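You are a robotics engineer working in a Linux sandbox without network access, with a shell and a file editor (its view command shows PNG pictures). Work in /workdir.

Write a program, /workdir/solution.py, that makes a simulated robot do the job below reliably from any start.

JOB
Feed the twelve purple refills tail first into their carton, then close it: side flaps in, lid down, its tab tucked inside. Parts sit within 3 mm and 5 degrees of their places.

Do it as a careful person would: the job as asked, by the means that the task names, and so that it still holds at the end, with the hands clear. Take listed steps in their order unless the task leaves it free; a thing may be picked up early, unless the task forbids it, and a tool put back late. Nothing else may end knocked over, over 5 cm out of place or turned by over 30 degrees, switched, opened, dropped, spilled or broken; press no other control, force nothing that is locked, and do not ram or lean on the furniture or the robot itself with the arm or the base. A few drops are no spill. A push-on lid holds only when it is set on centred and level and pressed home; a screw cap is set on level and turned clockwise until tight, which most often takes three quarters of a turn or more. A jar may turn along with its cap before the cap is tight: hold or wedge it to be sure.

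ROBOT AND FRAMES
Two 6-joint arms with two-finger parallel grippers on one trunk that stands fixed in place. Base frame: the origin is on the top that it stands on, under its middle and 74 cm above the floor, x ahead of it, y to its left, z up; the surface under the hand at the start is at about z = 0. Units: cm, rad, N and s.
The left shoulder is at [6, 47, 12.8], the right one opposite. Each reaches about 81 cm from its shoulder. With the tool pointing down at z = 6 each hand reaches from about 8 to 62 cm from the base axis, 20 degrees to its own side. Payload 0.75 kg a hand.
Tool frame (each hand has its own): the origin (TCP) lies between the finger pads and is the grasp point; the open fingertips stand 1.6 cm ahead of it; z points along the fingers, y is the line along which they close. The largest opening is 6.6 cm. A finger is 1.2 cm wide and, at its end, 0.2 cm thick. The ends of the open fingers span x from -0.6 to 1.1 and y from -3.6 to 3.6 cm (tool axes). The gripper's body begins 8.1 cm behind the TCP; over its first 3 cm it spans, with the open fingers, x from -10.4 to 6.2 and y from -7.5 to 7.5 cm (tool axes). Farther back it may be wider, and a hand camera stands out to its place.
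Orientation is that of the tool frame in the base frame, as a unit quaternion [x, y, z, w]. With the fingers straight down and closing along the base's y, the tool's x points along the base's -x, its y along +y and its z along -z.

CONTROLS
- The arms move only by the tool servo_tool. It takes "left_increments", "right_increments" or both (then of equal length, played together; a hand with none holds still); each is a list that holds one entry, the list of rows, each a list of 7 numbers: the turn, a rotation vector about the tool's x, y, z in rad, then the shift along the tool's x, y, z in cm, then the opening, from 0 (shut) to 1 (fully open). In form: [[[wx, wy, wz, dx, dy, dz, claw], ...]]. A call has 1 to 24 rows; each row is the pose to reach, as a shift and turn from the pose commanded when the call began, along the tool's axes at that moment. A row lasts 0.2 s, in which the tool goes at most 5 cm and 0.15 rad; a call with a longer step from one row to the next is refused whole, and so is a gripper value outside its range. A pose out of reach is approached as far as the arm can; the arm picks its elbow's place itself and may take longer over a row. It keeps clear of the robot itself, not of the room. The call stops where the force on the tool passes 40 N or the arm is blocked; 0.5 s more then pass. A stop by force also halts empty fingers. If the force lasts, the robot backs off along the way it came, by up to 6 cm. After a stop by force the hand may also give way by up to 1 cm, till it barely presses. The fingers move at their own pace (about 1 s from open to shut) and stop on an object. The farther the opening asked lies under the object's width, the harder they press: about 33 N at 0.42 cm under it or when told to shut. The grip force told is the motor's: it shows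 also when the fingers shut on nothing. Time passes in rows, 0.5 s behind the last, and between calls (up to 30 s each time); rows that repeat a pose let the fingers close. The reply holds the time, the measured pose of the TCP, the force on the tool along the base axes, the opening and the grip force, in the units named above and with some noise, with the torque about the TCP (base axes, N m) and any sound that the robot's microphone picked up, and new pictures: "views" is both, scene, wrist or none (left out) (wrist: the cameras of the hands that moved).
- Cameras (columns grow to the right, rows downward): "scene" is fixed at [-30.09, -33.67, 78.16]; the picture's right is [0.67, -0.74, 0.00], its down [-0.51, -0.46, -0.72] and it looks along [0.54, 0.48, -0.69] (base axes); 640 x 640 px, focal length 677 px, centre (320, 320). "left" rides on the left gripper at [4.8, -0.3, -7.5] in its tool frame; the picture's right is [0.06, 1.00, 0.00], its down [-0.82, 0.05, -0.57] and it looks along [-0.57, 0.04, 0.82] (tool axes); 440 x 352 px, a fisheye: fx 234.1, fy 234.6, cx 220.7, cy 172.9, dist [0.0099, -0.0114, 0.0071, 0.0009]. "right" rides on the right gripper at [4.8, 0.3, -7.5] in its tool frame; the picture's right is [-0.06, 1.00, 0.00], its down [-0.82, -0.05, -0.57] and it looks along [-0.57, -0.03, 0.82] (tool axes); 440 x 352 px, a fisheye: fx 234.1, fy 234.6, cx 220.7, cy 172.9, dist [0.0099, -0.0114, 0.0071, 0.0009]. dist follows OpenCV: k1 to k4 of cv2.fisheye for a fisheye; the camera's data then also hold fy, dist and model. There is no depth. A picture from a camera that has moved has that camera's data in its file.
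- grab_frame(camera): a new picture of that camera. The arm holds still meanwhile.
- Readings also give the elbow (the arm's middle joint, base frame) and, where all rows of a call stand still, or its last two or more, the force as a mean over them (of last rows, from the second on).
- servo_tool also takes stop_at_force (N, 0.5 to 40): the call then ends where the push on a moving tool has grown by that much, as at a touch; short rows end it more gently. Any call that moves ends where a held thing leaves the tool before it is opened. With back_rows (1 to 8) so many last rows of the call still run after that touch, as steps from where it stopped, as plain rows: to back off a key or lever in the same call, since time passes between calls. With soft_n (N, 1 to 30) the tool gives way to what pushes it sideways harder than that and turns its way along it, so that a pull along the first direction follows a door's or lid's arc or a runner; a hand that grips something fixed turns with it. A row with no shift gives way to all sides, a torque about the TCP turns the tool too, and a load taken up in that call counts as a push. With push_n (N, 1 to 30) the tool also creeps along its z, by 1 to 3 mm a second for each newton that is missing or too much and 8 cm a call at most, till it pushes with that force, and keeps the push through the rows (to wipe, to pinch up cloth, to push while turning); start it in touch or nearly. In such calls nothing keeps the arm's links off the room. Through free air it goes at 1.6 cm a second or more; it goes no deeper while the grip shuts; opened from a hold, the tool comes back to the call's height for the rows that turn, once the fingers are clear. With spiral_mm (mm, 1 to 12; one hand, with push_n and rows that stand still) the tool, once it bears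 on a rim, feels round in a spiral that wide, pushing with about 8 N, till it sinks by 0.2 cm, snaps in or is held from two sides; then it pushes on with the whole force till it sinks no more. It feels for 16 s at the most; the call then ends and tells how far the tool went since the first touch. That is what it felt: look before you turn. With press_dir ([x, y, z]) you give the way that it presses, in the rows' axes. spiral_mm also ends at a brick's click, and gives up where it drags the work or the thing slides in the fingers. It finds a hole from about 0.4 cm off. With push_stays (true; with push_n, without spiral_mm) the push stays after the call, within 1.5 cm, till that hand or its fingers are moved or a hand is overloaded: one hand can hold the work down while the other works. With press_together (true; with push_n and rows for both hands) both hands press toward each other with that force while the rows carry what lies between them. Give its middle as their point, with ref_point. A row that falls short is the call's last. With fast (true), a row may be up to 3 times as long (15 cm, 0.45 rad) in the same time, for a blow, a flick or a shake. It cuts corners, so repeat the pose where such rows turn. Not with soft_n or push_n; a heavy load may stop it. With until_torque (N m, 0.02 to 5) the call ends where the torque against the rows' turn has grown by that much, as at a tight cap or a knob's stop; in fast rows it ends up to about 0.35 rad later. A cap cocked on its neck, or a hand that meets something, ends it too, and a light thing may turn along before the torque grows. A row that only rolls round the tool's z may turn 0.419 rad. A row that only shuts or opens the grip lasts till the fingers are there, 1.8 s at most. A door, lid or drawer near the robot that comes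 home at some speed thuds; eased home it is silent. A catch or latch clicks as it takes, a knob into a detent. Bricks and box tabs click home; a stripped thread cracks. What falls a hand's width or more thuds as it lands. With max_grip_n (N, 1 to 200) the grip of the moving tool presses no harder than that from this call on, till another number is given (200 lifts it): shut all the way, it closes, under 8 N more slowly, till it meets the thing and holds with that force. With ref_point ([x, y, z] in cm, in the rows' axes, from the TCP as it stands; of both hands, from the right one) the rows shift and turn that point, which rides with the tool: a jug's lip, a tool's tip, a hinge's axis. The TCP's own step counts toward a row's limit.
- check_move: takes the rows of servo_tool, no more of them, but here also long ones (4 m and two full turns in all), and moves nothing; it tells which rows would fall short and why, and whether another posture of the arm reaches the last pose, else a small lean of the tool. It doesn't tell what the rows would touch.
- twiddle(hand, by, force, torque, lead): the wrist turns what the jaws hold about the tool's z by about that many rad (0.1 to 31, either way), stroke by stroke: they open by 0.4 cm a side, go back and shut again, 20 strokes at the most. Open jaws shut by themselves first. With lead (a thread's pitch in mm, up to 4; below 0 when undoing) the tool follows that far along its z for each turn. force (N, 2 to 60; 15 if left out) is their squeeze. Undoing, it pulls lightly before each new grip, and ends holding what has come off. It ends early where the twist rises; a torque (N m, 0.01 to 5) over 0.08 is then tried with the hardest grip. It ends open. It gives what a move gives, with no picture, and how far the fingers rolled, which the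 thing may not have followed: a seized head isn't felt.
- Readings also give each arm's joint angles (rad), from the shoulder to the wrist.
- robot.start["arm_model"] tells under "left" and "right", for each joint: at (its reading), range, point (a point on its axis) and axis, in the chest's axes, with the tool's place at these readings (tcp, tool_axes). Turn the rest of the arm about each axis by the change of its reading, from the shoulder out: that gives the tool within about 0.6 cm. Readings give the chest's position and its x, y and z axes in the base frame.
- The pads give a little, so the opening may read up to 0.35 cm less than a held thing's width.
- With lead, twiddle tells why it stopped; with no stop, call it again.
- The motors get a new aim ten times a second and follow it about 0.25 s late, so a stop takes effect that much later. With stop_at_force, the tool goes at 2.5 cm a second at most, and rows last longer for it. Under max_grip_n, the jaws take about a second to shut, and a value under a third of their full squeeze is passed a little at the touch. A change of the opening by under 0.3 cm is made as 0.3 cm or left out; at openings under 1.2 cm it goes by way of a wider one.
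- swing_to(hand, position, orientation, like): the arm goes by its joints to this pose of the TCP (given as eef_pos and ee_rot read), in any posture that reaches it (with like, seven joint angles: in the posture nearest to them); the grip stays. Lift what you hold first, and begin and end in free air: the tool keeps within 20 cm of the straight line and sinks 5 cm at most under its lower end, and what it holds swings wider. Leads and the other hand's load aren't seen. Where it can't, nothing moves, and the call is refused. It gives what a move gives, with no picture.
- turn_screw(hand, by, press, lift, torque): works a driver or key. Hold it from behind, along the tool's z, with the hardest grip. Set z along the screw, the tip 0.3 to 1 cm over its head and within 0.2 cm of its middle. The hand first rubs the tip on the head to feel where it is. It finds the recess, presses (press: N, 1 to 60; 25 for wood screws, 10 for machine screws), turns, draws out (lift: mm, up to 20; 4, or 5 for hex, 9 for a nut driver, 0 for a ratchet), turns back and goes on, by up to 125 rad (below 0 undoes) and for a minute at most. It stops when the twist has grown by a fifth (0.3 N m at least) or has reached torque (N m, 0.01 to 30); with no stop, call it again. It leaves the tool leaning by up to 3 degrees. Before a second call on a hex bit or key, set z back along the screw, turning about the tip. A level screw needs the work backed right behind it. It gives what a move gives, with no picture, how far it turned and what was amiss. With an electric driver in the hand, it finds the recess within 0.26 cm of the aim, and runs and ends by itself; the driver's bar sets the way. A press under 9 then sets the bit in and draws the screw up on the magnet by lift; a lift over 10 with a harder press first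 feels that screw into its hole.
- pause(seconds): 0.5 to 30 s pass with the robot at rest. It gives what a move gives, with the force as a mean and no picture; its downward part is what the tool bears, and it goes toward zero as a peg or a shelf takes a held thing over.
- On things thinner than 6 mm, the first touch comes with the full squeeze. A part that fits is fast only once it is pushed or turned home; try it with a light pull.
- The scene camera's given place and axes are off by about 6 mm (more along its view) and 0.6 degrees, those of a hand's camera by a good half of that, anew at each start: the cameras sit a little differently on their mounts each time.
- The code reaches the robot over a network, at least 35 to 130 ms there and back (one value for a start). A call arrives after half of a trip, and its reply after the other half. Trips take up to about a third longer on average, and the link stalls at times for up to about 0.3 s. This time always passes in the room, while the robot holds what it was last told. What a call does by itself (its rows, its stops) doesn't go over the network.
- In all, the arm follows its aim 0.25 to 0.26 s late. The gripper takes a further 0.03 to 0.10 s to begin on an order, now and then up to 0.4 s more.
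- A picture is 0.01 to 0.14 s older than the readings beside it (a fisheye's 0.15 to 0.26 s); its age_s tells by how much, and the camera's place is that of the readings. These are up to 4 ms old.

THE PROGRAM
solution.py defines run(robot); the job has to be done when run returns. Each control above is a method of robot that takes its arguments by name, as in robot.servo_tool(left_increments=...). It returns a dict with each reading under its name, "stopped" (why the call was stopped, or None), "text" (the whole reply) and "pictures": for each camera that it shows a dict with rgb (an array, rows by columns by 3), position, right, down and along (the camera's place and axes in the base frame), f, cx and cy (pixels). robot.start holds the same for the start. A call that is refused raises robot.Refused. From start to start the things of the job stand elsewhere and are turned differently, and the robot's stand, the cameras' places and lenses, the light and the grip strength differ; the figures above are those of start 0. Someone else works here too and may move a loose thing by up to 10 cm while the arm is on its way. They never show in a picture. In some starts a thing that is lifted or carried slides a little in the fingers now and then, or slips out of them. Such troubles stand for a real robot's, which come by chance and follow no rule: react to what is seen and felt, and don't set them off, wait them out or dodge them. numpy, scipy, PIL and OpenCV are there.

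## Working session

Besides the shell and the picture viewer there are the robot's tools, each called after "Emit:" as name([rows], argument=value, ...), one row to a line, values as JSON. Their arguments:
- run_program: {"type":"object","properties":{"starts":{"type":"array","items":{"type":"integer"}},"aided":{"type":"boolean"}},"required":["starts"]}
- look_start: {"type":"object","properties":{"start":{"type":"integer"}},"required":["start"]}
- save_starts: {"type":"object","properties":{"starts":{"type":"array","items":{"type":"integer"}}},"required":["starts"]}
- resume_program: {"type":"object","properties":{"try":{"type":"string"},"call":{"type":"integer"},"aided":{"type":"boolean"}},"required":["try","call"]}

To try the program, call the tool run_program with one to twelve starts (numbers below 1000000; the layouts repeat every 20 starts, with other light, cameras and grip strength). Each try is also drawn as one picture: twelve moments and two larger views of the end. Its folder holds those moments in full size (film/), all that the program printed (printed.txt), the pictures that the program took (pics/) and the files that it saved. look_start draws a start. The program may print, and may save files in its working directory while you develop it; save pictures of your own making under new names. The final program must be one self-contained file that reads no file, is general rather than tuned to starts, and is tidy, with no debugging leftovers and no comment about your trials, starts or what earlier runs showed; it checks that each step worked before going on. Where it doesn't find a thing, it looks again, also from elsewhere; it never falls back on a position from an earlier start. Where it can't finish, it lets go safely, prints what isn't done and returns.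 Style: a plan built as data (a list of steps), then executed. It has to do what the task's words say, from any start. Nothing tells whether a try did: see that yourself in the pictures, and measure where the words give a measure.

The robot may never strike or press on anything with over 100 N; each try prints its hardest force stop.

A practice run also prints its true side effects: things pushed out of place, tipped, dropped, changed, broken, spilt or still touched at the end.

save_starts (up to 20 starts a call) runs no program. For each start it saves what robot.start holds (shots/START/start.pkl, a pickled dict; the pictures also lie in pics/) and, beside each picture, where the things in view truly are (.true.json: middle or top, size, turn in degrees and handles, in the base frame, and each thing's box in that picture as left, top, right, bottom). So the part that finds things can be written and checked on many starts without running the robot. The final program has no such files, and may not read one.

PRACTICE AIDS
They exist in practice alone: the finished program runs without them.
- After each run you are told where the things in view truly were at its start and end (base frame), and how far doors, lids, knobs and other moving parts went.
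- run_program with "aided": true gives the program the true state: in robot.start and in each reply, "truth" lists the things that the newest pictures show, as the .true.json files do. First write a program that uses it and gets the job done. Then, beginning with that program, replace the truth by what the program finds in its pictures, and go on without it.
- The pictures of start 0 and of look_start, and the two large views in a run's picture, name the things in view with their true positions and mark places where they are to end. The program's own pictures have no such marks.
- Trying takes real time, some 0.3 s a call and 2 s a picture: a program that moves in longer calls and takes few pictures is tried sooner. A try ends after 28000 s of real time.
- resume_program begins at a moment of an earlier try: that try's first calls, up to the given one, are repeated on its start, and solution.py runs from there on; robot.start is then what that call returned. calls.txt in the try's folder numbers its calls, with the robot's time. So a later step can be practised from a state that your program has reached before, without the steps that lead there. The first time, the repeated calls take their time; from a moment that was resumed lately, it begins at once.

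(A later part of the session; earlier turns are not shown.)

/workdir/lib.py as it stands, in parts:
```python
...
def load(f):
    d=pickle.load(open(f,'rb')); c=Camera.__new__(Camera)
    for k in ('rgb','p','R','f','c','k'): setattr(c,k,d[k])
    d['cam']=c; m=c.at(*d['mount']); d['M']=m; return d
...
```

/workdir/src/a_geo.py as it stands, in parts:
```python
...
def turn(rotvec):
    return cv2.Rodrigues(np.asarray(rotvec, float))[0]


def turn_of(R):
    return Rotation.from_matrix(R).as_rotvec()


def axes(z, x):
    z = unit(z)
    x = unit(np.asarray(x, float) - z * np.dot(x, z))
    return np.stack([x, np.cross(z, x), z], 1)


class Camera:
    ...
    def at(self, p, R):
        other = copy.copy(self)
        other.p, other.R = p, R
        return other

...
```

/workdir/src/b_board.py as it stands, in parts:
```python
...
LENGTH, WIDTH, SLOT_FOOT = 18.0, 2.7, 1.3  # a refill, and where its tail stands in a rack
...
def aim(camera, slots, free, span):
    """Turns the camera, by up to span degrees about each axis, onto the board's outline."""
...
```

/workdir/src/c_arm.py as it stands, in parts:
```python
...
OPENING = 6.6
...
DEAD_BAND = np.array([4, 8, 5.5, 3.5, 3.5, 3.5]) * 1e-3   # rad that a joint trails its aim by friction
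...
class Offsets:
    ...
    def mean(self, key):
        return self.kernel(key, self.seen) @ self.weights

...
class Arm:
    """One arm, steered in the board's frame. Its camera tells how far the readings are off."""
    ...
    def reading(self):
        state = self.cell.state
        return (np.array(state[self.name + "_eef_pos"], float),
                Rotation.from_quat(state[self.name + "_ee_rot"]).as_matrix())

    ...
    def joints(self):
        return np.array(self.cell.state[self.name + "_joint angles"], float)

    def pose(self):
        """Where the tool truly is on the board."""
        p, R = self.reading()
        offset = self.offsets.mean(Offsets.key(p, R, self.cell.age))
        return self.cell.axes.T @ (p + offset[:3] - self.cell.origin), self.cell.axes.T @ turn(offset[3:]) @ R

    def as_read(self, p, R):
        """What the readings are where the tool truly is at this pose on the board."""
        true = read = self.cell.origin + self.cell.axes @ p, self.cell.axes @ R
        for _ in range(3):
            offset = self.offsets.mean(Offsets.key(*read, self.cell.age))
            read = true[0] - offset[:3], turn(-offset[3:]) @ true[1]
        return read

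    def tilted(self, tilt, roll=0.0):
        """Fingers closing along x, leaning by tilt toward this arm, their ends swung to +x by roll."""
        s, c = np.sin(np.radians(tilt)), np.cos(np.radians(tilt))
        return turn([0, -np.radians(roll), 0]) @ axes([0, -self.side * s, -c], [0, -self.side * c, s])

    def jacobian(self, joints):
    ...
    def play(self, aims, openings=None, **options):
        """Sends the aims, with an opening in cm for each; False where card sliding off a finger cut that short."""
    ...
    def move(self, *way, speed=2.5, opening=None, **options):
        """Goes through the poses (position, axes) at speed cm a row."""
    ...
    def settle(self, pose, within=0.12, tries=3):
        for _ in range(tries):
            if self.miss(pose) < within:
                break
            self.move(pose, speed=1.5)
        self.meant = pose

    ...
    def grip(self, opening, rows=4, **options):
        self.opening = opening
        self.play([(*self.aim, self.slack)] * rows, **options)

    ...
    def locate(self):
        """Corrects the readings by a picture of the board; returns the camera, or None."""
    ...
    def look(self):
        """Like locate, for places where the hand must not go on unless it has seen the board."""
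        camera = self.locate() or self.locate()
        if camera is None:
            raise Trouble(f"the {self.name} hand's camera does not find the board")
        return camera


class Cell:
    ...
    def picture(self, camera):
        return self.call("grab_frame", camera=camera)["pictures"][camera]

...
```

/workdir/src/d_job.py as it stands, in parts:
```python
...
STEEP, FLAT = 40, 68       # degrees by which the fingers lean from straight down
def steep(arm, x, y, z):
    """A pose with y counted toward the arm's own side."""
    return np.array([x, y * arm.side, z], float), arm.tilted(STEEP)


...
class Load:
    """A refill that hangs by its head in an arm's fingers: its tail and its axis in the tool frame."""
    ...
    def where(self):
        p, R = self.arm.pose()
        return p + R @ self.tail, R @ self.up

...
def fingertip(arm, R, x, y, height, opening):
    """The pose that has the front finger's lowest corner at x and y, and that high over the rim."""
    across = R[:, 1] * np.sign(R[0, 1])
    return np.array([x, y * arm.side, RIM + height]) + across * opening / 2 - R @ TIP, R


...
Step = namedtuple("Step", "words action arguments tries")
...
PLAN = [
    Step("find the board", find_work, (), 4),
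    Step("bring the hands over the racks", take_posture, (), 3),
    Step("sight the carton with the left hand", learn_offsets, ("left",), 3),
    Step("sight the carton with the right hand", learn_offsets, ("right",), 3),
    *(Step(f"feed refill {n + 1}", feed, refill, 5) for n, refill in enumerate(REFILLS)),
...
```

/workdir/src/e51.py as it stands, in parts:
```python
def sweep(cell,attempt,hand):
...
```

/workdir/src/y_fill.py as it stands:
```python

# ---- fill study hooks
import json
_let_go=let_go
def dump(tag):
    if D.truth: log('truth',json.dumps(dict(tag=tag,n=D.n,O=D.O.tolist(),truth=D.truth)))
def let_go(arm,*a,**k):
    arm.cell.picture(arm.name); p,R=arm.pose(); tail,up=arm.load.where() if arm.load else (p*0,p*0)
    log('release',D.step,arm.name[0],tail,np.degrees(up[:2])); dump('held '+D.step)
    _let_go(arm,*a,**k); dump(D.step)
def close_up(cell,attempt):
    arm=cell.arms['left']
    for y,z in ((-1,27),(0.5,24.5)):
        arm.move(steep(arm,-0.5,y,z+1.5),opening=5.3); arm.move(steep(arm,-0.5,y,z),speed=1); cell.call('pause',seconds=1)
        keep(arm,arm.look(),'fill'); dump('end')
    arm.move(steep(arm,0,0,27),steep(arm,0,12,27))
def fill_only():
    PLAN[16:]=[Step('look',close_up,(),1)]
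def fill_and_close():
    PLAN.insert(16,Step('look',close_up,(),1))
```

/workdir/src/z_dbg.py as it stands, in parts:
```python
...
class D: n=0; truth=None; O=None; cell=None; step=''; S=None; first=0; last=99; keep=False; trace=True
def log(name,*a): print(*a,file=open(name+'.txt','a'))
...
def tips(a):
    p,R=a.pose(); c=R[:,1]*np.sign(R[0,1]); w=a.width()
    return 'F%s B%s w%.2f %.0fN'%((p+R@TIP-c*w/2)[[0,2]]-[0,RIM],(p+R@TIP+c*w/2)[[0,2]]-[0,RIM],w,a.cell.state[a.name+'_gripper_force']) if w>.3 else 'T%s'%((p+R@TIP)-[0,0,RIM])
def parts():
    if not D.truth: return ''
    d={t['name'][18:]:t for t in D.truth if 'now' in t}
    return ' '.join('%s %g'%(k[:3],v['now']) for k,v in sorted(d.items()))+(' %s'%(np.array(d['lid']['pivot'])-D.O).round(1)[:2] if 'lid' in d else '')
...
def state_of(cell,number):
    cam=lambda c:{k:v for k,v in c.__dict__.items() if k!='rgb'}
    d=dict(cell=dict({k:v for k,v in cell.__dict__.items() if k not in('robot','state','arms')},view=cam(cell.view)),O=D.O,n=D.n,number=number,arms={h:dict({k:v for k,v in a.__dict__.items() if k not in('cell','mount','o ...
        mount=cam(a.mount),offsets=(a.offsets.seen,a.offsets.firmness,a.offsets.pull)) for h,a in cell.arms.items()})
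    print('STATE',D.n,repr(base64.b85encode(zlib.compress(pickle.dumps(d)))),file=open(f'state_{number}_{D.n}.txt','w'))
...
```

View /workdir/v/b.png

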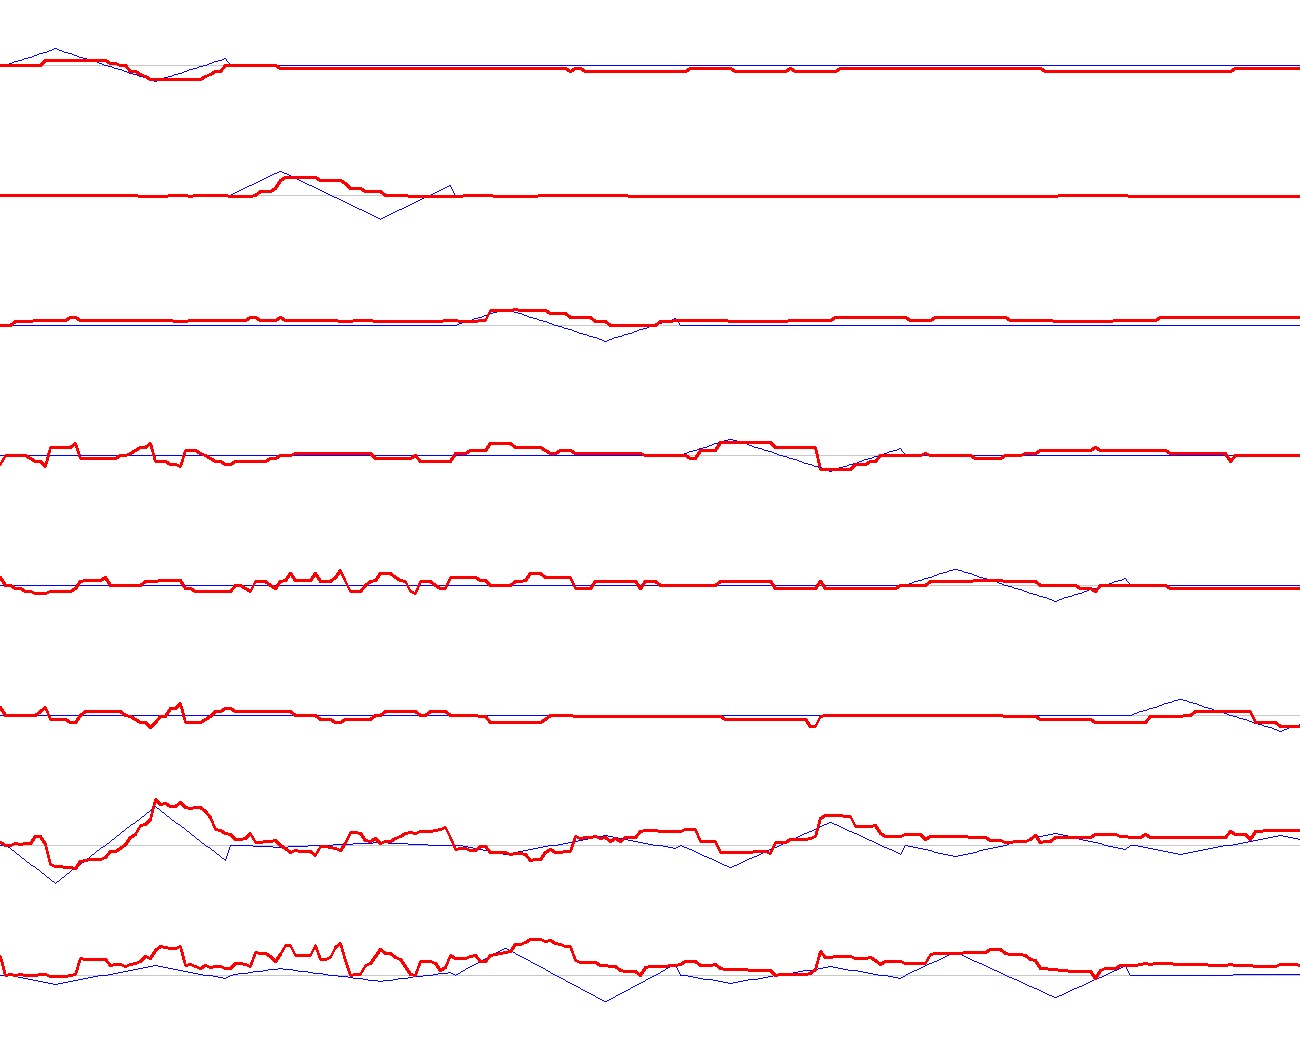

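View /workdir/v/a.png

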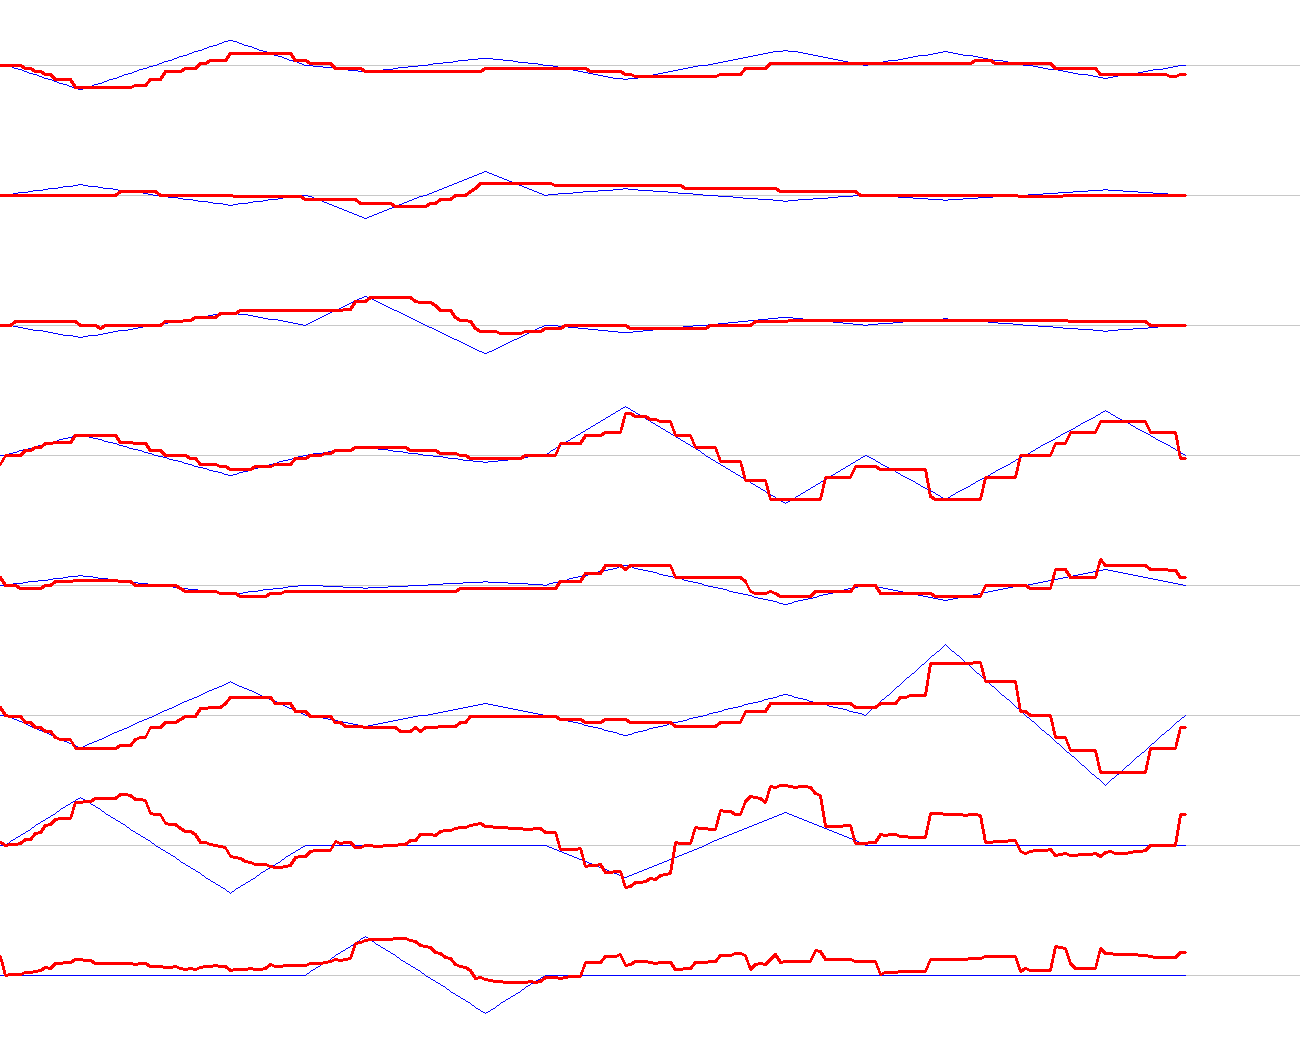

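```bash
cd /workdir; python3 - <<'EOF'
import json,numpy as np
np.set_printoptions(precision=1,suppress=True,linewidth=200)
L=json.loads(open('runs/074_start1021/sweep.txt').readline()); J=np.array(L['J'])
print((np.linalg.inv(J)[:,:3]*1e3).T)
ext=np.c_[J[0]-17*J[4],J[1]+17*J[3],J[2]].T
print(ext); print(np.round(J[3:],2).tolist())
EOF
./st.sh 059_start1021 4
cat > src/e54.py <<'EOF'
def cycles(cell,attempt,hand):
    arm=cell.arms[hand]; out=-arm.side; rng=np.random.default_rng(1)
    arm.move(steep(arm,0,10,29),steep(arm,-0.5,0,26),opening=0); arm.move(steep(arm,0,-0.5,23.5),speed=.5)
    p0,R0=arm.aim; A=cell.axes
    for tag,(back,n,rest) in enumerate([((-.9,-.2*out,1.6),4,2),((-.9,-.5*out,1.6),4,2),((-.9,0,1.6),4,2),((-.9,-.2*out,1.6),10,2)]):
        for i in range(14):
            s=rng.uniform(-.2,.2,3); b=np.array(back)
            way=[s+b*.5,s+b,s+b]+[s+b*t for t in np.linspace(1,0,n+1)[1:]]+[s]*rest
            arm.play([(p0+A@w,R0,arm.slack) for w in way]); p,R=arm.pose()
            log('cyc',json.dumps(dict(hand=hand,tag=tag,s=s.tolist(),p=p.tolist(),w=turn_of(R@arm.tilted(STEEP).T).tolist(),j=arm.joints().tolist())))
    arm.move(steep(arm,0,0,27),steep(arm,0,24,28))
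PLAN[4:]=[Step('sweep',cycles,('left',),1),Step('sweep',cycles,('right',),1)]
EOF
./mk.sh a_geo.py b_board.py c_arm.py d_job.py z_dbg.py y_fill.py s_state.py e54.py; python3 -c "import solution"
cat > cy.py <<'EOF'
import json,sys,numpy as np
np.set_printoptions(precision=3,suppress=True,linewidth=200)
L=[json.loads(l) for l in open(sys.argv[1]+'/cyc.txt')]
for key in sorted({(l['hand'],l['tag']) for l in L}):
    S=[l for l in L if (l['hand'],l['tag'])==key][1:]
    s,p,w=(np.array([l[k] for l in S]) for k in 'spw')
    tail=p+np.cross(w,[0,0,-17.8]); e=tail-s
    print(key,'tail',e.mean(0),'sd',e.std(0),'turn deg',np.degrees(w.mean(0)),np.degrees(w.std(0)))
EOF
```

```text
[[-25.9  10.7 -13.1  21.6   9.7 -34.4]
 [ -9.  -30.8  37.7   9.8  -4.  -15.2]
 [  0.   -3.9 -28.7  -9.7  31.3  13.5]]
[[-47.7  -1.9 -11.7 -28.4 -14.9 -11.3]
 [-12.4   5.4  33.6 -10.4  28.4  -0.3]
 [ -0.  -49.1 -42.4   4.  -12.    0. ]]
[[0.0, 0.94, 0.94, -0.33, 0.89, -0.02], [0.0, 0.33, 0.33, 0.94, 0.35, 0.66], [-1.0, 0.0, -0.0, 0.12, -0.28, 0.75]]
/workdir/runs/059_start1021/state_4_27.txt
```

Emit:
resume_program(try="059_start1021", call=27, aided=true)

```text
start 1021: the program ran to its end; ended at 349 s after 118 calls; force stops 0; side effects: none; picture: runs/077_start1021/film.png
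truly, at the start (base frame, cm): purple ink refill middle [14.8, 14.0, 10.3], turned 180.0 degrees; purple ink refill middle [22.8, 14.0, 10.3], turned 180.0 degrees; purple ink refill middle [14.8, 18.5, 10.3], turned 180.0 degrees; purple ink refill middle [22.8, 18.5, 10.3], turned 180.0 degrees; purple ink refill middle [14.8, 23.0, 10.3], turned 180.0 degrees; purple ink refill middle [22.8, 23.0, 10.3], turned 180.0 degrees; purple ink refill middle [14.8, -13.0, 10.3], turned 180.0 degrees; purple ink refill middle [22.8, -13.0, 10.3], turned 180.0 degrees; purple ink refill middle [14.8, -17.5, 10.3], turned 180.0 degrees; purple ink refill middle [22.8, -17.5, 10.3], turned 180.0 degrees; purple ink refill middle [14.8, -22.0, 10.3], turned 180.0 degrees; purple ink refill middle [22.8, -22.0, 10.3], turned 180.0 degrees; purple ink carton tuck tab middle [23.4, 0.5, 24.1], turned to 12.0 degrees (shut 100.0, open 0.0); purple ink carton lid middle [22.0, 0.5, 21.7], turned to 122.0 degrees (shut 0.0, open 150.0); purple ink carton left flap middle [19.0, 3.6, 21.1], turned to 112.0 degrees (shut 0.0, open 140.0); purple ink carton right flap middle [19.0, -2.7, 21.0], turned to 118.0 degrees (shut 0.0, open 140.0)
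truly, at the end (base frame, cm): purple ink refill middle [14.8, 14.0, 10.3], turned 180.0 degrees; purple ink refill middle [22.8, 14.0, 10.3], turned 180.0 degrees; purple ink refill middle [14.8, 18.5, 10.3], turned 180.0 degrees; purple ink refill middle [22.8, 18.5, 10.3], turned 180.0 degrees; purple ink refill middle [14.8, 23.0, 10.3], turned 180.0 degrees; purple ink refill middle [22.8, 23.0, 10.3], turned 180.0 degrees; purple ink refill middle [14.8, -13.0, 10.3], turned 180.0 degrees; purple ink refill middle [22.8, -13.0, 10.3], turned 180.0 degrees; purple ink refill middle [14.8, -17.5, 10.3], turned 180.0 degrees; purple ink refill middle [22.8, -17.5, 10.3], turned 180.0 degrees; purple ink refill middle [14.8, -22.0, 10.3], turned 180.0 degrees; purple ink refill middle [22.8, -22.0, 10.3], turned 180.0 degrees; purple ink carton right flap middle [19.0, -2.7, 21.0], turned to 118.0 degrees (shut 0.0, open 140.0); purple ink carton left flap middle [19.0, 3.6, 21.1], turned to 112.0 degrees (shut 0.0, open 140.0); purple ink carton tuck tab middle [23.4, 0.5, 24.1], turned to 12.0 degrees (shut 100.0, open 0.0); purple ink carton lid middle [22.0, 0.5, 21.7], turned to 122.0 degrees (shut 0.0, open 150.0)
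truly, parts that move: purple ink carton tuck tab turns from 100 (shut) to 0 (open) degrees: 12 at the start, 12 to 12 on the way, 12 at the end; purple ink carton lid turns from 0 (shut) to 150 (open) degrees: 122 at the start, 122 to 122 on the way, 122 at the end; purple ink carton left flap turns from 0 (shut) to 140 (open) degrees: 112 at the start, 112 to 112 on the way, 112 at the end; purple ink carton right flap turns from 0 (shut) to 140 (open) degrees: 118 at the start, 118 to 118 on the way, 118 at the end
Done: twelve refills are in the carton, and it is closed.
```

```bash
cd /workdir; python3 cy.py $(ls -d runs/* | tail -1)
```

```text
('left', 0) tail [-0.064 -0.736 23.727] sd [0.037 0.047 0.05 ] turn deg [-0.699  0.083  0.227] [0.093 0.047 0.08 ]
('left', 1) tail [-0.053 -0.749 23.742] sd [0.017 0.042 0.043] turn deg [-0.713  0.117  0.287] [0.069 0.027 0.048]
('left', 2) tail [-0.055 -0.752 23.623] sd [0.043 0.057 0.11 ] turn deg [-0.533  0.145  0.241] [0.145 0.056 0.056]
('left', 3) tail [-0.076 -0.763 23.753] sd [0.033 0.023 0.053] turn deg [-0.672  0.113  0.203] [0.075 0.024 0.06 ]
('right', 0) tail [-0.201  0.791 23.674] sd [0.039 0.037 0.023] turn deg [0.317 0.141 0.04 ] [0.076 0.038 0.047]
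('right', 1) tail [-0.232  0.731 23.684] sd [0.041 0.042 0.054] turn deg [0.235 0.165 0.079] [0.078 0.066 0.045]
('right', 2) tail [-0.199  0.728 23.56 ] sd [0.024 0.043 0.117] turn deg [0.154 0.184 0.05 ] [0.152 0.03  0.038]
('right', 3) tail [-0.216  0.727 23.707] sd [0.033 0.024 0.034] turn deg [0.294 0.117 0.072] [0.049 0.058 0.06 ]
```

```bash
cd /workdir; ./st.sh 075_start1021 16; cat > src/e55.py <<'EOF'
D.trace=False
def leans():
    T=[(*(np.array(t['centre'])-D.O),t['tilt']) for t in D.truth if t['name']=='purple ink refill']
    S=sorted([r for r in T if abs(r[1])<4],key=lambda r:-r[0])
    return ''.join('.' if r[3]==90 else 'abcdefghijklmnopqrstuvwxyz'[r[3]-91] if r[3]>90 else str(90-r[3]) for r in S)+' %.2f'%np.mean([r[0] for r in S] or [9])
def see(arm,tag):
    arm.cell.picture(arm.name); dump(tag); log('ob',D.n,tag,leans(),parts(),tips(arm))
_gl=Arm.glide
def glide(self,*a,**k):
    _gl(self,*a,**k); see(self,sys._getframe(1).f_code.co_name)
Arm.glide=glide
def trial(cell,attempt):
    arm=cell.arms['left']; at=lambda x:steep(arm,x,0,20.6)
    arm.move(steep(arm,0,0,25),opening=OPENING); arm.look(); arm.move(at(0),speed=1); arm.look(); see(arm,'astride')
    for x in (1.7,-1.7,1.7,-1.5,1.3,-1.3,1.2,-1.1):
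        arm.move(at(x),speed=.15); see(arm,'push %.1f'%x); arm.move(at(0),speed=.15); see(arm,'back')
    arm.move(steep(arm,0,0,27))
PLAN[20:]=[Step('trial',trial,(),1)]
def carry_out(cell,step,_c=carry_out):
    if step.words=='trial': state_of(cell,20)
    return _c(cell,step)
EOF
./mk.sh a_geo.py b_board.py c_arm.py d_job.py z_dbg.py y_fill.py s_state.py e55.py; python3 -c "import solution"
```

```text
/workdir/runs/075_start1021/state_16_539.txt
```

Emit:
resume_program(try="075_start1021", call=539, aided=true)

```text
start 1021: the program ran to its end; ended at 833 s after 182 calls; force stops 0; side effects: none; picture: runs/078_start1021/film.png
truly, at the start (base frame, cm): purple ink refill middle [14.8, 14.0, 10.3], turned 180.0 degrees; purple ink refill middle [22.8, 14.0, 10.3], turned 180.0 degrees; purple ink refill middle [14.8, 18.5, 10.3], turned 180.0 degrees; purple ink refill middle [22.8, 18.5, 10.3], turned 180.0 degrees; purple ink refill middle [14.8, 23.0, 10.3], turned 180.0 degrees; purple ink refill middle [22.8, 23.0, 10.3], turned 180.0 degrees; purple ink refill middle [14.8, -13.0, 10.3], turned 180.0 degrees; purple ink refill middle [22.8, -13.0, 10.3], turned 180.0 degrees; purple ink refill middle [14.8, -17.5, 10.3], turned 180.0 degrees; purple ink refill middle [22.8, -17.5, 10.3], turned 180.0 degrees; purple ink refill middle [14.8, -22.0, 10.3], turned 180.0 degrees; purple ink refill middle [22.8, -22.0, 10.3], turned 180.0 degrees; purple ink carton tuck tab middle [23.4, 0.5, 24.1], turned to 12.0 degrees (shut 100.0, open 0.0); purple ink carton lid middle [22.0, 0.5, 21.7], turned to 122.0 degrees (shut 0.0, open 150.0); purple ink carton left flap middle [19.0, 3.6, 21.1], turned to 112.0 degrees (shut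 0.0, open 140.0); purple ink carton right flap middle [19.0, -2.7, 21.0], turned to 118.0 degrees (shut 0.0, open 140.0)
truly, at the end (base frame, cm): purple ink carton lid middle [18.9, 0.5, 20.3], turned to 0.1 degrees (shut 0.0, open 150.0); purple ink carton right flap middle [18.9, -1.2, 20.2], turned to 1.5 degrees (shut 0.0, open 140.0); purple ink carton tuck tab middle [16.7, 0.5, 19.7], turned to 83.3 degrees (shut 100.0, open 0.0); purple ink refill carton middle [18.8, 0.5, 10.7], turned -90.0 degrees; refill packing board middle [18.8, 0.5, 3.5], turned -90.0 degrees; refill carton leaflet middle [42.3, -3.3, 13.3], turned -80.0 degrees
truly, parts that move: purple ink carton tuck tab turns from 100 (shut) to 0 (open) degrees: 12 at the start, 11.9 to 100.1 on the way, 83.3 at the end; purple ink carton lid turns from 0 (shut) to 150 (open) degrees: 122 at the start, -0 to 123.6 on the way, 0.1 at the end; purple ink carton left flap turns from 0 (shut) to 140 (open) degrees: 112 at the start, 1.4 to 127.2 on the way, 1.5 at the end; purple ink carton right flap turns from 0 (shut) to 140 (open) degrees: 118 at the start, 1.4 to 118.2 on the way, 1.5 at the end
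tuck in the tab: the lid stands too high to be pressed
Done: twelve refills are in the carton, and it is closed.
lef 1.5 lid 0.1 rig 1.5 tuc 83.3 [2. 0.]
```

```bash
cd /workdir; cat $(ls -d runs/* | tail -1)/ob.txt
```

```text
570 lower_lid 11212222222. -0.01 lef 20.2 lid 98.6 rig 17.9 tuc 12.4 [ 2.  -0.1] F[-0.57  0.67] B[3.19 1.96] w4.00 0N
572 lower_lid 11212222222. -0.01 lef 17.9 lid 78 rig 18.4 tuc 12.4 [ 2.  -0.1] F[-0.74  0.62] B[2.12 1.8 ] w3.13 0N
574 lower_lid cccccbbbbbbb -0.53 lef 18.8 lid 58 rig 18.2 tuc 12.4 [1.6 0. ] F[-0.83  0.65] B[1.06 1.45] w2.08 0N
583 meet_lid dccccccbbbbb -0.58 lef 12.4 lid 47.2 rig 12.4 tuc 12.4 [1.6 0. ] T[ 0.39 -1.23  2.35]
587 lower_lid dccccccbbbbb -0.57 lef 5.4 lid 23.5 rig 5.4 tuc 12.4 [1.6 0. ] T[-0.43 -1.29  1.44]
589 press_lid 122222233333 0.23 lef 1.5 lid 0.4 rig 1.5 tuc 12.4 [2.1 0. ] T[-0.95 -1.24  0.28]
591 press_lid 122222233333 0.23 lef 8.5 lid 36 rig 8.5 tuc 12.4 [2.1 0. ] T[-1.   -1.25  2.87]
606 meet_lid 1223333 -0.01 lef 9.4 lid 39.3 rig 9.4 tuc 12.5 [2.1 0. ] T[ 0.33 -1.31  2.26]
608 hold_lid 1223333 -0.01 lef 4.7 lid 20.2 rig 4.7 tuc 12.5 [2.1 0. ] T[-0.54 -1.29  1.43]
624 pinch_tab 2333334 0.04 lef 5.3 lid 22.9 rig 5.3 tuc 17.2 [2.2 0. ] F[-3.03  0.82] B[ 2.56 -0.62] w5.77 6N
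626 pinch_tab 2333334 0.04 lef 5.5 lid 24 rig 5.5 tuc 30.3 [2.3 0. ] F[-2.96  0.61] B[ 2.58 -0.63] w5.67 3N
631 pinch_tab bbaaa.. -0.70 lef 8.4 lid 35.9 rig 8.4 tuc 100.1 [ 2.  -0.1] F[-1.87  0.62] B[ 2.27 -0.18] w4.22 24N
646 meet_lid ...... -0.47 lef 9.6 lid 39.7 rig 9.6 tuc 59.6 [2.1 0. ] T[ 0.16 -1.12  2.39]
648 hold_lid ...... -0.47 lef 5.2 lid 22.5 rig 5.2 tuc 59.2 [2. 0.] T[-0.77 -1.18  1.66]
664 pinch_tab bbaaaa -0.65 lef 5 lid 21.4 rig 5 tuc 65.3 [2.  0.1] F[-2.88  0.32] B[ 2.35 -1.1 ] w5.42 0N
666 pinch_tab bbbaab -0.72 lef 5.2 lid 22 rig 5.2 tuc 100 [1.8 0.1] F[-2.24  0.26] B[ 2.14 -0.76] w4.50 4N
670 pinch_tab bbbaaa -0.68 lef 5.2 lid 22.4 rig 5.2 tuc 100 [ 1.9 -0.2] F[-2.04  0.62] B[ 2.27 -0.23] w4.40 2N
672 sink_tab cbbbaa -0.75 lef 2.9 lid 9.6 rig 2.9 tuc 89.6 [ 1.8 -0.3] T[-0.98 -1.29  0.77]
674 sink_tab ...... -0.47 lef 2.2 lid 5.4 rig 2.2 tuc 86.8 [2. 0.] F[-2.44  1.54] B[2.79 0.39] w5.36 0N
677 press_lid ...... -0.47 lef 1.4 lid -0 rig 1.4 tuc 83 [2. 0.] T[-1.55 -1.21  0.2 ]
679 press_lid ...... -0.47 lef 1.4 lid 0 rig 1.4 tuc 83 [2. 0.] T[-1.54 -1.32  2.93]
688 astride ...... -0.47 lef 1.4 lid 0 rig 1.4 tuc 83 [2. 0.] F[-3.37 -0.5 ] B[ 3.2  -0.54] w6.57 0N
690 push 1.7 444545 0.17 lef 1.4 lid 0 rig 1.4 tuc 83.1 [2.5 0. ] F[-1.86 -1.01] B[ 4.71 -1.04] w6.57 0N
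692 back 223333 -0.08 lef 1.4 lid 0 rig 1.4 tuc 83.2 [2. 0.] F[-2.92 -0.81] B[ 3.65 -0.72] w6.57 0N
694 push -1.7 ..1121 -0.22 lef 1.5 lid 0 rig 1.5 tuc 83.2 [1.6 0. ] F[-4.7  -0.69] B[ 1.86 -0.68] w6.57 0N
696 back 122232 -0.02 lef 1.5 lid 0.1 rig 1.5 tuc 83.4 [2.1 0. ] F[-3.72 -0.81] B[ 2.85 -0.87] w6.57 0N
698 push 1.7 444555 0.20 lef 1.5 lid 0.1 rig 1.5 tuc 83.4 [2.6 0. ] F[-1.87 -0.73] B[ 4.7  -0.76] w6.57 0N
700 back 223334 -0.07 lef 1.5 lid 0.1 rig 1.5 tuc 83.6 [2. 0.] F[-2.72 -0.82] B[ 3.85 -0.73] w6.57 0N
702 push -1.5 .11222 -0.17 lef 1.5 lid 0.1 rig 1.5 tuc 83.5 [1.6 0. ] F[-4.64 -0.65] B[ 1.93 -0.66] w6.57 0N
704 back 122333 -0.02 lef 1.5 lid 0.1 rig 1.5 tuc 83.5 [2.1 0. ] F[-3.69 -0.74] B[ 2.88 -0.78] w6.57 0N
706 push 1.3 223334 0.07 lef 1.5 lid 0.1 rig 1.5 tuc 83.5 [2.3 0. ] F[-2.12 -0.78] B[ 4.45 -0.77] w6.57 0N
708 back 223334 -0.03 lef 1.5 lid 0.1 rig 1.5 tuc 83.5 [2. 0.] F[-2.91 -0.83] B[ 3.65 -0.76] w6.57 0N
710 push -1.3 112232 -0.12 lef 1.5 lid 0.1 rig 1.5 tuc 83.4 [1.8 0. ] F[-4.47 -0.64] B[ 2.1  -0.62] w6.57 1N
712 back 223233 0.02 lef 1.5 lid 0.1 rig 1.5 tuc 83.4 [2.1 0. ] F[-3.62 -0.82] B[ 2.95 -0.9 ] w6.57 0N
714 push 1.2 223334 0.07 lef 1.5 lid 0.1 rig 1.5 tuc 83.4 [2.2 0. ] F[-2.23 -0.8 ] B[ 4.34 -0.84] w6.57 0N
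716 back 223334 -0.03 lef 1.5 lid 0.1 rig 1.5 tuc 83.4 [2. 0.] F[-2.91 -0.72] B[ 3.66 -0.64] w6.57 0N
718 push -1.1 122333 -0.10 lef 1.5 lid 0.1 rig 1.5 tuc 83.4 [1.9 0. ] F[-4.39 -0.8 ] B[ 2.18 -0.81] w6.57 0N
720 back 223334 0.00 lef 1.5 lid 0.1 rig 1.5 tuc 83.3 [2. 0.] F[-3.56 -0.64] B[ 3.01 -0.7 ] w6.57 0N
```

```bash
cd /workdir; ls runs/075_start1021/pics | grep png | sed -n 11,24p; python3 - <<'EOF'
import cv2,numpy as np,glob
P='runs/075_start1021/pics/'
fs=sorted(glob.glob(P+'*left.png'))[6:9]
ims=[cv2.resize(cv2.imread(f),None,fx=1.6,fy=1.6,interpolation=cv2.INTER_CUBIC) for f in fs[:2]]
s=cv2.imread(sorted(glob.glob(P+'*scene.png'))[3]); print(fs, s.shape)
s=cv2.resize(s[60:420,120:480],(563,563),interpolation=cv2.INTER_CUBIC)
cv2.imwrite('v/a.png',np.hstack(ims+[s]))
EOF
awk '{print $(NF-1)}' runs/048_*/held.txt | sort | uniq -c | tr '\n' ' '
```

```text
022_left.png
024_left.png
028_right.png
031_right.png
035_scene.png
036_left.png
040_left.png
048_scene.png
049_left.png
054_left.png
056_left.png
067_left.png
072_left.png
077_scene.png
['runs/075_start1021/pics/036_left.png', 'runs/075_start1021/pics/040_left.png', 'runs/075_start1021/pics/049_left.png'] (640, 640, 3)
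      2 0.12       2 0.14      33 0.15      16 0.16      12 0.17      28 0.18       3 0.19 
```

View /workdir/v/a.png

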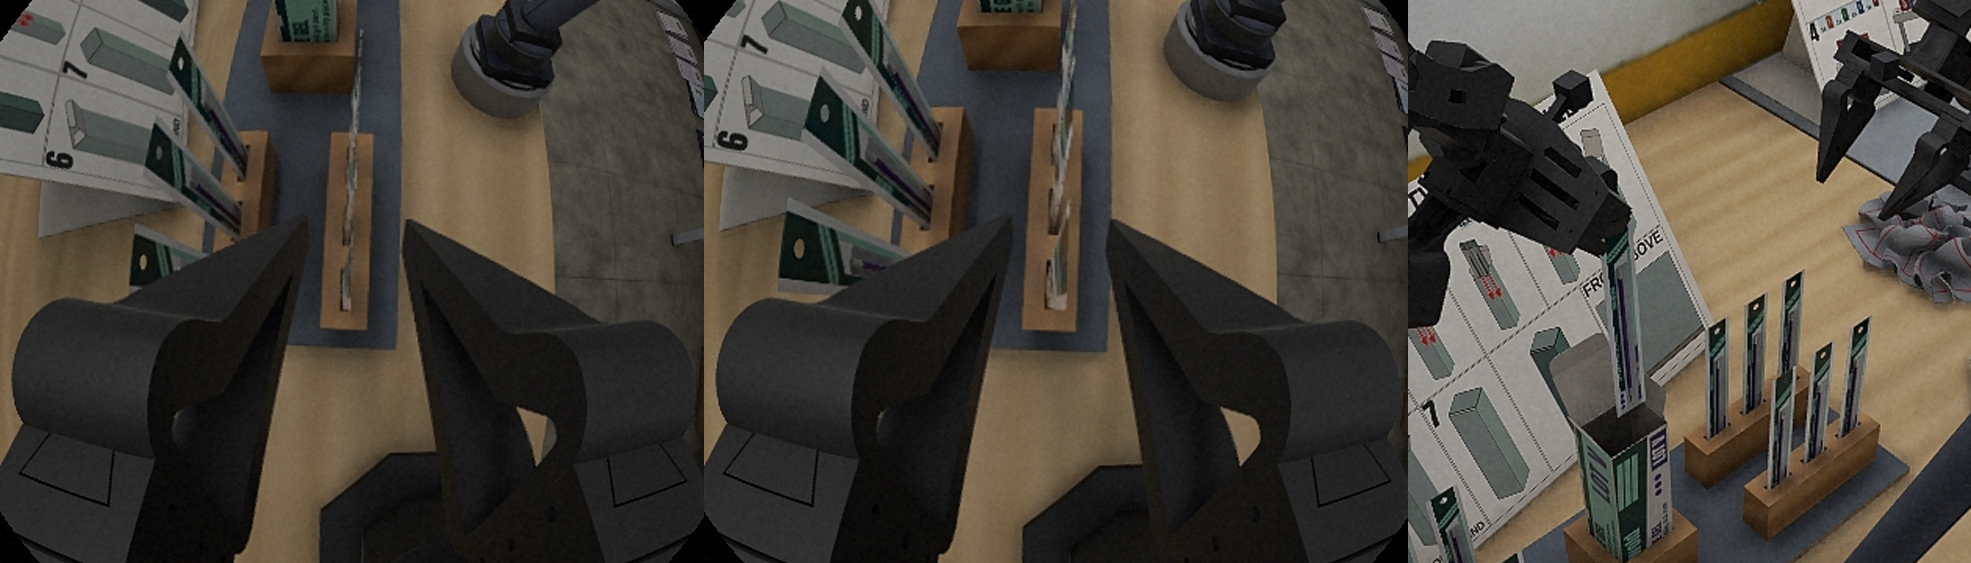

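```bash
cd /workdir; cat > src/e56.py <<'EOF'
GRASP=19.2; DEPTH=20.55-GRASP; SIDE=1.22; VEE=0.0
def _pose(self, tail, lean=0.0, twist=0.0):
    R = turn([0,0,np.radians(twist)]) @ turn([0, np.radians(lean), 0]) @ axes([0, 0, 1], [0, 1, 0]) @ axes(self.up, self.arm.tilted(STEEP)[1]).T
    return np.asarray(tail, float) - R @ self.tail, R
Load.pose=_pose
def approach(arm, aim, back):
    p,R=aim; back=arm.cell.axes@back
    slack=-DEAD_BAND*np.sign(np.linalg.solve(arm.jacobian(arm.joints()),np.r_[back,0,0,0]))
    arm.play([(p+t*back,R,slack) for t in (.5,1,1,*np.linspace(.9,0,10),0,0)])
def aim_tail(load, goal, lean, twist, room):
    arm=load.arm; out=-arm.side
    back=np.array([-.45-room,-.2*out,1.6]); short=np.array([-.15,-.1*out,.1]); keep=False
    lead=getattr(arm,'lead',None)
    for i in range(8):
        if lead is None:
            p,R=arm.reading(); lead=arm.aim[0]-p,arm.aim[1]@R.T
        if keep: aim=arm.aim[0]+arm.cell.axes@gap,arm.aim[1]
        else:
            p,R=arm.as_read(*load.pose(goal+short,lean,twist)); aim=p+lead[0],lead[1]@R
        approach(arm,aim,back); lead=None
        if i==0: arm.locate()
        tail,up=load.where(); gap=goal-tail
        off=np.degrees(turn_of(load.pose(goal,lean,twist)[1]@arm.pose()[1].T))
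        log('creep',D.step,arm.name[0],i,'keep' if keep else 'new ',gap,off)
        keep=(abs(off)<[.35,.4,.6]).all() or i>=3
        if keep and (abs(gap)<[.04,.045,.12]).all(): break
    p,R=arm.reading(); arm.lead=arm.aim[0]-p,arm.aim[1]@R.T
def lower(load, x, y, corner):
    n=int(D.step.split()[-1])-1
    arm = load.arm; height=corner-LENGTH+DEPTH; lean=LEANS[n]
    mouth, room, out = load.where()[0][0], min(.45,x+2.03), np.sign(y)
    low=x-room; twist=VEE*out*(1 if n%2==0 else -1)
    middle = mouth + (low - mouth) * (0.5 if low < mouth else 0.3)
    arm.move(load.pose([mouth, 0.85 * out, 17]), load.pose([middle, 0.95 * out, 14],.25*lean),
             load.pose([low, 1.0 * out, 8],.7*lean), load.pose([low, 1.05 * out, height + 1.2], lean,twist), speed=0.8)
    arm.locate()
    aim_tail(load,np.array([x,SIDE*out,height]),lean,twist,room)
def _lg(arm, tight):
    arm.load = None
    arm.grip(0.8)
    p, R = arm.pose()
    arm.move((p + [-.2, 0, 2.0], R), speed=1)
    arm.move(steep(arm, 0, 0, 26))
    arm.locate()
    arm.move(steep(arm, 0, 12, 27))
_let_go=_lg
_lg2=let_go
def let_go(arm,tight):
    _lg2(arm,False)
    if any(t['name']=='purple ink refill' and t['tilt']>93 and abs(t['centre'][1]-D.O[1])<4 for t in D.truth): raise KeyboardInterrupt
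_run2=run
def run(robot):
    try: _run2(robot)
    except KeyboardInterrupt: print('toppled forward at',D.step)
XS=[1.85-.69*(n//2)-.29*(n%2) for n in range(12)]
LEANS=[min(2.3,.4+.19*n) for n in range(12)]
CORNERS=[20.9,20.7,20.0]+[19.8]*9
def plan():
    PLAN[4:16]=[Step(f"feed refill {n + 1}", feed, (("left","right","right","left")[n%4], max(-1.7,min(-0.2,XS[n]-.5)), XS[n], CORNERS[n]), 1) for n in range(12)]
plan()
def put_back(arm): pass
def rock(cell,attempt):
    arm=cell.arms['left']; at=lambda x,h:fingertip(arm,arm.tilted(STEEP),x,0,h,0)
    arm.move(at(-1,3),opening=0); arm.locate(); dump('A'); arm.move(at(-1.5,-.3),speed=.5); arm.settle(at(-1.5,-.3))
    arm.move(at(-2.9,-.3),speed=.15); cell.picture('left'); dump('tilted')
    arm.move(at(-1.5,-.3),speed=.3); arm.move(at(-1,3)); cell.picture('left'); dump('B')
PLAN[16:]=[Step('rock',rock,(),1),Step('look',close_up,(),1)]
EOF
./mk.sh a_geo.py b_board.py c_arm.py d_job.py z_dbg.py y_fill.py e56.py; python3 -c "import solution"
```

```text
(no output)
```

Emit:
run_program(starts=[1021,1384], aided=true)

```text
start 1021: the program ran to its end; ended at 82 s after 57 calls; force stops 0; side effects: none; picture: runs/079_start1021/film.png
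truly, at the start (base frame, cm): purple ink refill middle [14.8, 14.0, 10.3], turned 180.0 degrees; purple ink refill middle [22.8, 14.0, 10.3], turned 180.0 degrees; purple ink refill middle [14.8, 18.5, 10.3], turned 180.0 degrees; purple ink refill middle [22.8, 18.5, 10.3], turned 180.0 degrees; purple ink refill middle [14.8, 23.0, 10.3], turned 180.0 degrees; purple ink refill middle [22.8, 23.0, 10.3], turned 180.0 degrees; purple ink refill middle [14.8, -13.0, 10.3], turned 180.0 degrees; purple ink refill middle [22.8, -13.0, 10.3], turned 180.0 degrees; purple ink refill middle [14.8, -17.5, 10.3], turned 180.0 degrees; purple ink refill middle [22.8, -17.5, 10.3], turned 180.0 degrees; purple ink refill middle [14.8, -22.0, 10.3], turned 180.0 degrees; purple ink refill middle [22.8, -22.0, 10.3], turned 180.0 degrees; purple ink carton tuck tab middle [23.4, 0.5, 24.1], turned to 12.0 degrees (shut 100.0, open 0.0); purple ink carton lid middle [22.0, 0.5, 21.7], turned to 122.0 degrees (shut 0.0, open 150.0); purple ink carton left flap middle [19.0, 3.6, 21.1], turned to 112.0 degrees (shut 0.0, open 140.0); purple ink carton right flap middle [19.0, -2.7, 21.0], turned to 118.0 degrees (shut 0.0, open 140.0)
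truly, at the end (base frame, cm): purple ink refill middle [14.8, 14.0, 10.3], turned 114.0 degrees; purple ink refill middle [22.8, 14.0, 10.3], turned 114.0 degrees; purple ink refill middle [14.8, 18.5, 10.3], turned 114.0 degrees; purple ink refill middle [22.8, 18.5, 10.3], turned 114.0 degrees; purple ink refill middle [18.7, -0.7, 10.3], turned 0.0 degrees; purple ink refill middle [22.8, 23.0, 10.3], turned 115.0 degrees; purple ink refill middle [14.8, -13.0, 10.3], turned 111.0 degrees; purple ink refill middle [22.8, -13.0, 10.3], turned 111.0 degrees; purple ink refill middle [14.8, -17.5, 10.3], turned 110.0 degrees; purple ink refill middle [22.8, -17.5, 10.3], turned 110.0 degrees; purple ink refill middle [14.8, -22.0, 10.3], turned 110.0 degrees; purple ink refill middle [22.8, -22.0, 10.3], turned 110.0 degrees; purple ink carton left flap middle [18.9, 3.5, 21.1], turned to 112.0 degrees (shut 0.0, open 140.0); purple ink carton tuck tab middle [23.8, 0.4, 23.9], turned to 12.0 degrees (shut 100.0, open 0.0); purple ink carton lid middle [22.2, 0.4, 21.6], turned to 127.3 degrees (shut 0.0, open 150.0); purple ink carton right flap middle [18.9, -2.7, 21.0], turned to 118.0 degrees (shut 0.0, open 140.0)
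truly, parts that move: purple ink carton tuck tab turns from 100 (shut) to 0 (open) degrees: 12 at the start, 12 to 12 on the way, 12 at the end; purple ink carton lid turns from 0 (shut) to 150 (open) degrees: 122 at the start, 122 to 127.3 on the way, 127.3 at the end; purple ink carton left flap turns from 0 (shut) to 140 (open) degrees: 112 at the start, 112 to 112 on the way, 112 at the end; purple ink carton right flap turns from 0 (shut) to 140 (open) degrees: 118 at the start, 118 to 118 on the way, 118 at the end
toppled forward at feed refill 1

start 1384: the program ran to its end; ended at 193 s after 120 calls; force stops 0; side effects: none; picture: runs/079_start1384/film.png
truly, at the start (base frame, cm): purple ink refill middle [14.8, 14.0, 10.3], turned -180.0 degrees; purple ink refill middle [22.8, 14.0, 10.3], turned -180.0 degrees; purple ink refill middle [14.8, 18.5, 10.3], turned -180.0 degrees; purple ink refill middle [22.8, 18.5, 10.3], turned -180.0 degrees; purple ink refill middle [14.8, 23.0, 10.3], turned -180.0 degrees; purple ink refill middle [22.8, 23.0, 10.3], turned -180.0 degrees; purple ink refill middle [14.8, -13.0, 10.3], turned -180.0 degrees; purple ink refill middle [22.8, -13.0, 10.3], turned -180.0 degrees; purple ink refill middle [14.8, -17.5, 10.3], turned -180.0 degrees; purple ink refill middle [22.8, -17.5, 10.3], turned -180.0 degrees; purple ink refill middle [14.8, -22.0, 10.3], turned -180.0 degrees; purple ink refill middle [22.8, -22.0, 10.3], turned -180.0 degrees; purple ink carton tuck tab middle [23.4, 0.5, 24.1], turned to 12.0 degrees (shut 100.0, open 0.0); purple ink carton lid middle [22.0, 0.5, 21.7], turned to 122.0 degrees (shut 0.0, open 150.0); purple ink carton right flap middle [19.0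, -2.7, 21.0], turned to 118.0 degrees (shut 0.0, open 140.0); purple ink carton left flap middle [18.9, 3.6, 21.1], turned to 112.0 degrees (shut 0.0, open 140.0)
truly, at the end (base frame, cm): purple ink refill middle [14.8, 14.0, 10.3], turned -169.0 degrees; purple ink refill middle [22.8, 14.0, 10.3], turned -169.0 degrees; purple ink refill middle [14.8, 18.5, 10.3], turned -169.0 degrees; purple ink refill middle [22.8, 18.5, 10.3], turned -169.0 degrees; purple ink refill middle [20.8, -0.7, 10.5], turned -179.0 degrees; purple ink refill middle [22.8, 23.0, 10.3], turned -169.0 degrees; purple ink refill middle [14.8, -13.0, 10.3], turned -169.0 degrees; purple ink refill middle [22.8, -13.0, 10.3], turned -169.0 degrees; purple ink refill middle [14.8, -17.5, 10.3], turned -169.0 degrees; purple ink refill middle [22.8, -17.5, 10.3], turned -169.0 degrees; purple ink refill middle [20.4, 1.7, 10.5], turned -180.0 degrees; purple ink refill middle [18.2, 1.8, 10.4], turned 0.0 degrees; purple ink carton right flap middle [19.0, -2.6, 21.0], turned to 118.0 degrees (shut 0.0, open 140.0); purple ink carton tuck tab middle [23.8, 0.6, 23.9], turned to 12.0 degrees (shut 100.0, open 0.0); purple ink carton lid middle [22.2, 0.6, 21.6], turned to 127.1 degrees (shut 0.0, open 150.0); purple ink carton left flap middle [19.0, 3.8, 21.0], turned to 123.6 degrees (shut 0.0, open 140.0)
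truly, parts that move: purple ink carton tuck tab turns from 100 (shut) to 0 (open) degrees: 12 at the start, 12 to 12 on the way, 12 at the end; purple ink carton lid turns from 0 (shut) to 150 (open) degrees: 122 at the start, 122 to 127.2 on the way, 127.1 at the end; purple ink carton right flap turns from 0 (shut) to 140 (open) degrees: 118 at the start, 118 to 118 on the way, 118 at the end; purple ink carton left flap turns from 0 (shut) to 140 (open) degrees: 112 at the start, 112 to 123.6 on the way, 123.6 at the end
toppled forward at feed refill 3
```

```bash
cd /workdir; python3 fs.py held runs/079_* | cut -c1-230; cat runs/079_start1021/creep.txt | cut -c13-
```

```text
079_start1021
   held l [ 1.89 -1.2   4.37] [0.64 0.16] ['2.0,-1.2,13.4|89+15']
  1  t-0.1,-0.1 L -0.1,1.2|103-180 R 
079_start1384
   held l [ 1.84 -1.18  4.31] [0.6  0.17] ['2.0,-1.2,13.1|89+18']
  1  t-0.1,0.0 L 1.7,1.3|92-178 R 
   held r [1.59 1.18 4.05] [0.88 0.06] ['1.7,1.2,12.9|89+12']
  2  t-0.0,0.1 L 2.1,1.2|+0 R 1.6,1.2|-180
   held r [1.12 1.26 3.38] [ 0.75 -0.03] ['1.3,1.3,12.4|89-5']
  3  t-0.0,0.1 L 2.0,1.2|+1 R 1.6,1.2|+0 -0.6,1.3|100-180
1 l 0 new  [ 0.16  0.01 -0.01] [ 0.15 -0.09  0.15]
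1 l 1 keep [ 0.06  0.02 -0.03] [ 0.16 -0.24  0.21]
1 l 2 keep [ 0.09 -0.07 -0.01] [ 0.17 -0.24  0.21]
1 l 3 keep [-0.04  0.05  0.09] [ 0.17 -0.24  0.21]
1 l 4 keep [-0.04 -0.02 -0.12] [ 0.17 -0.24  0.22]
```

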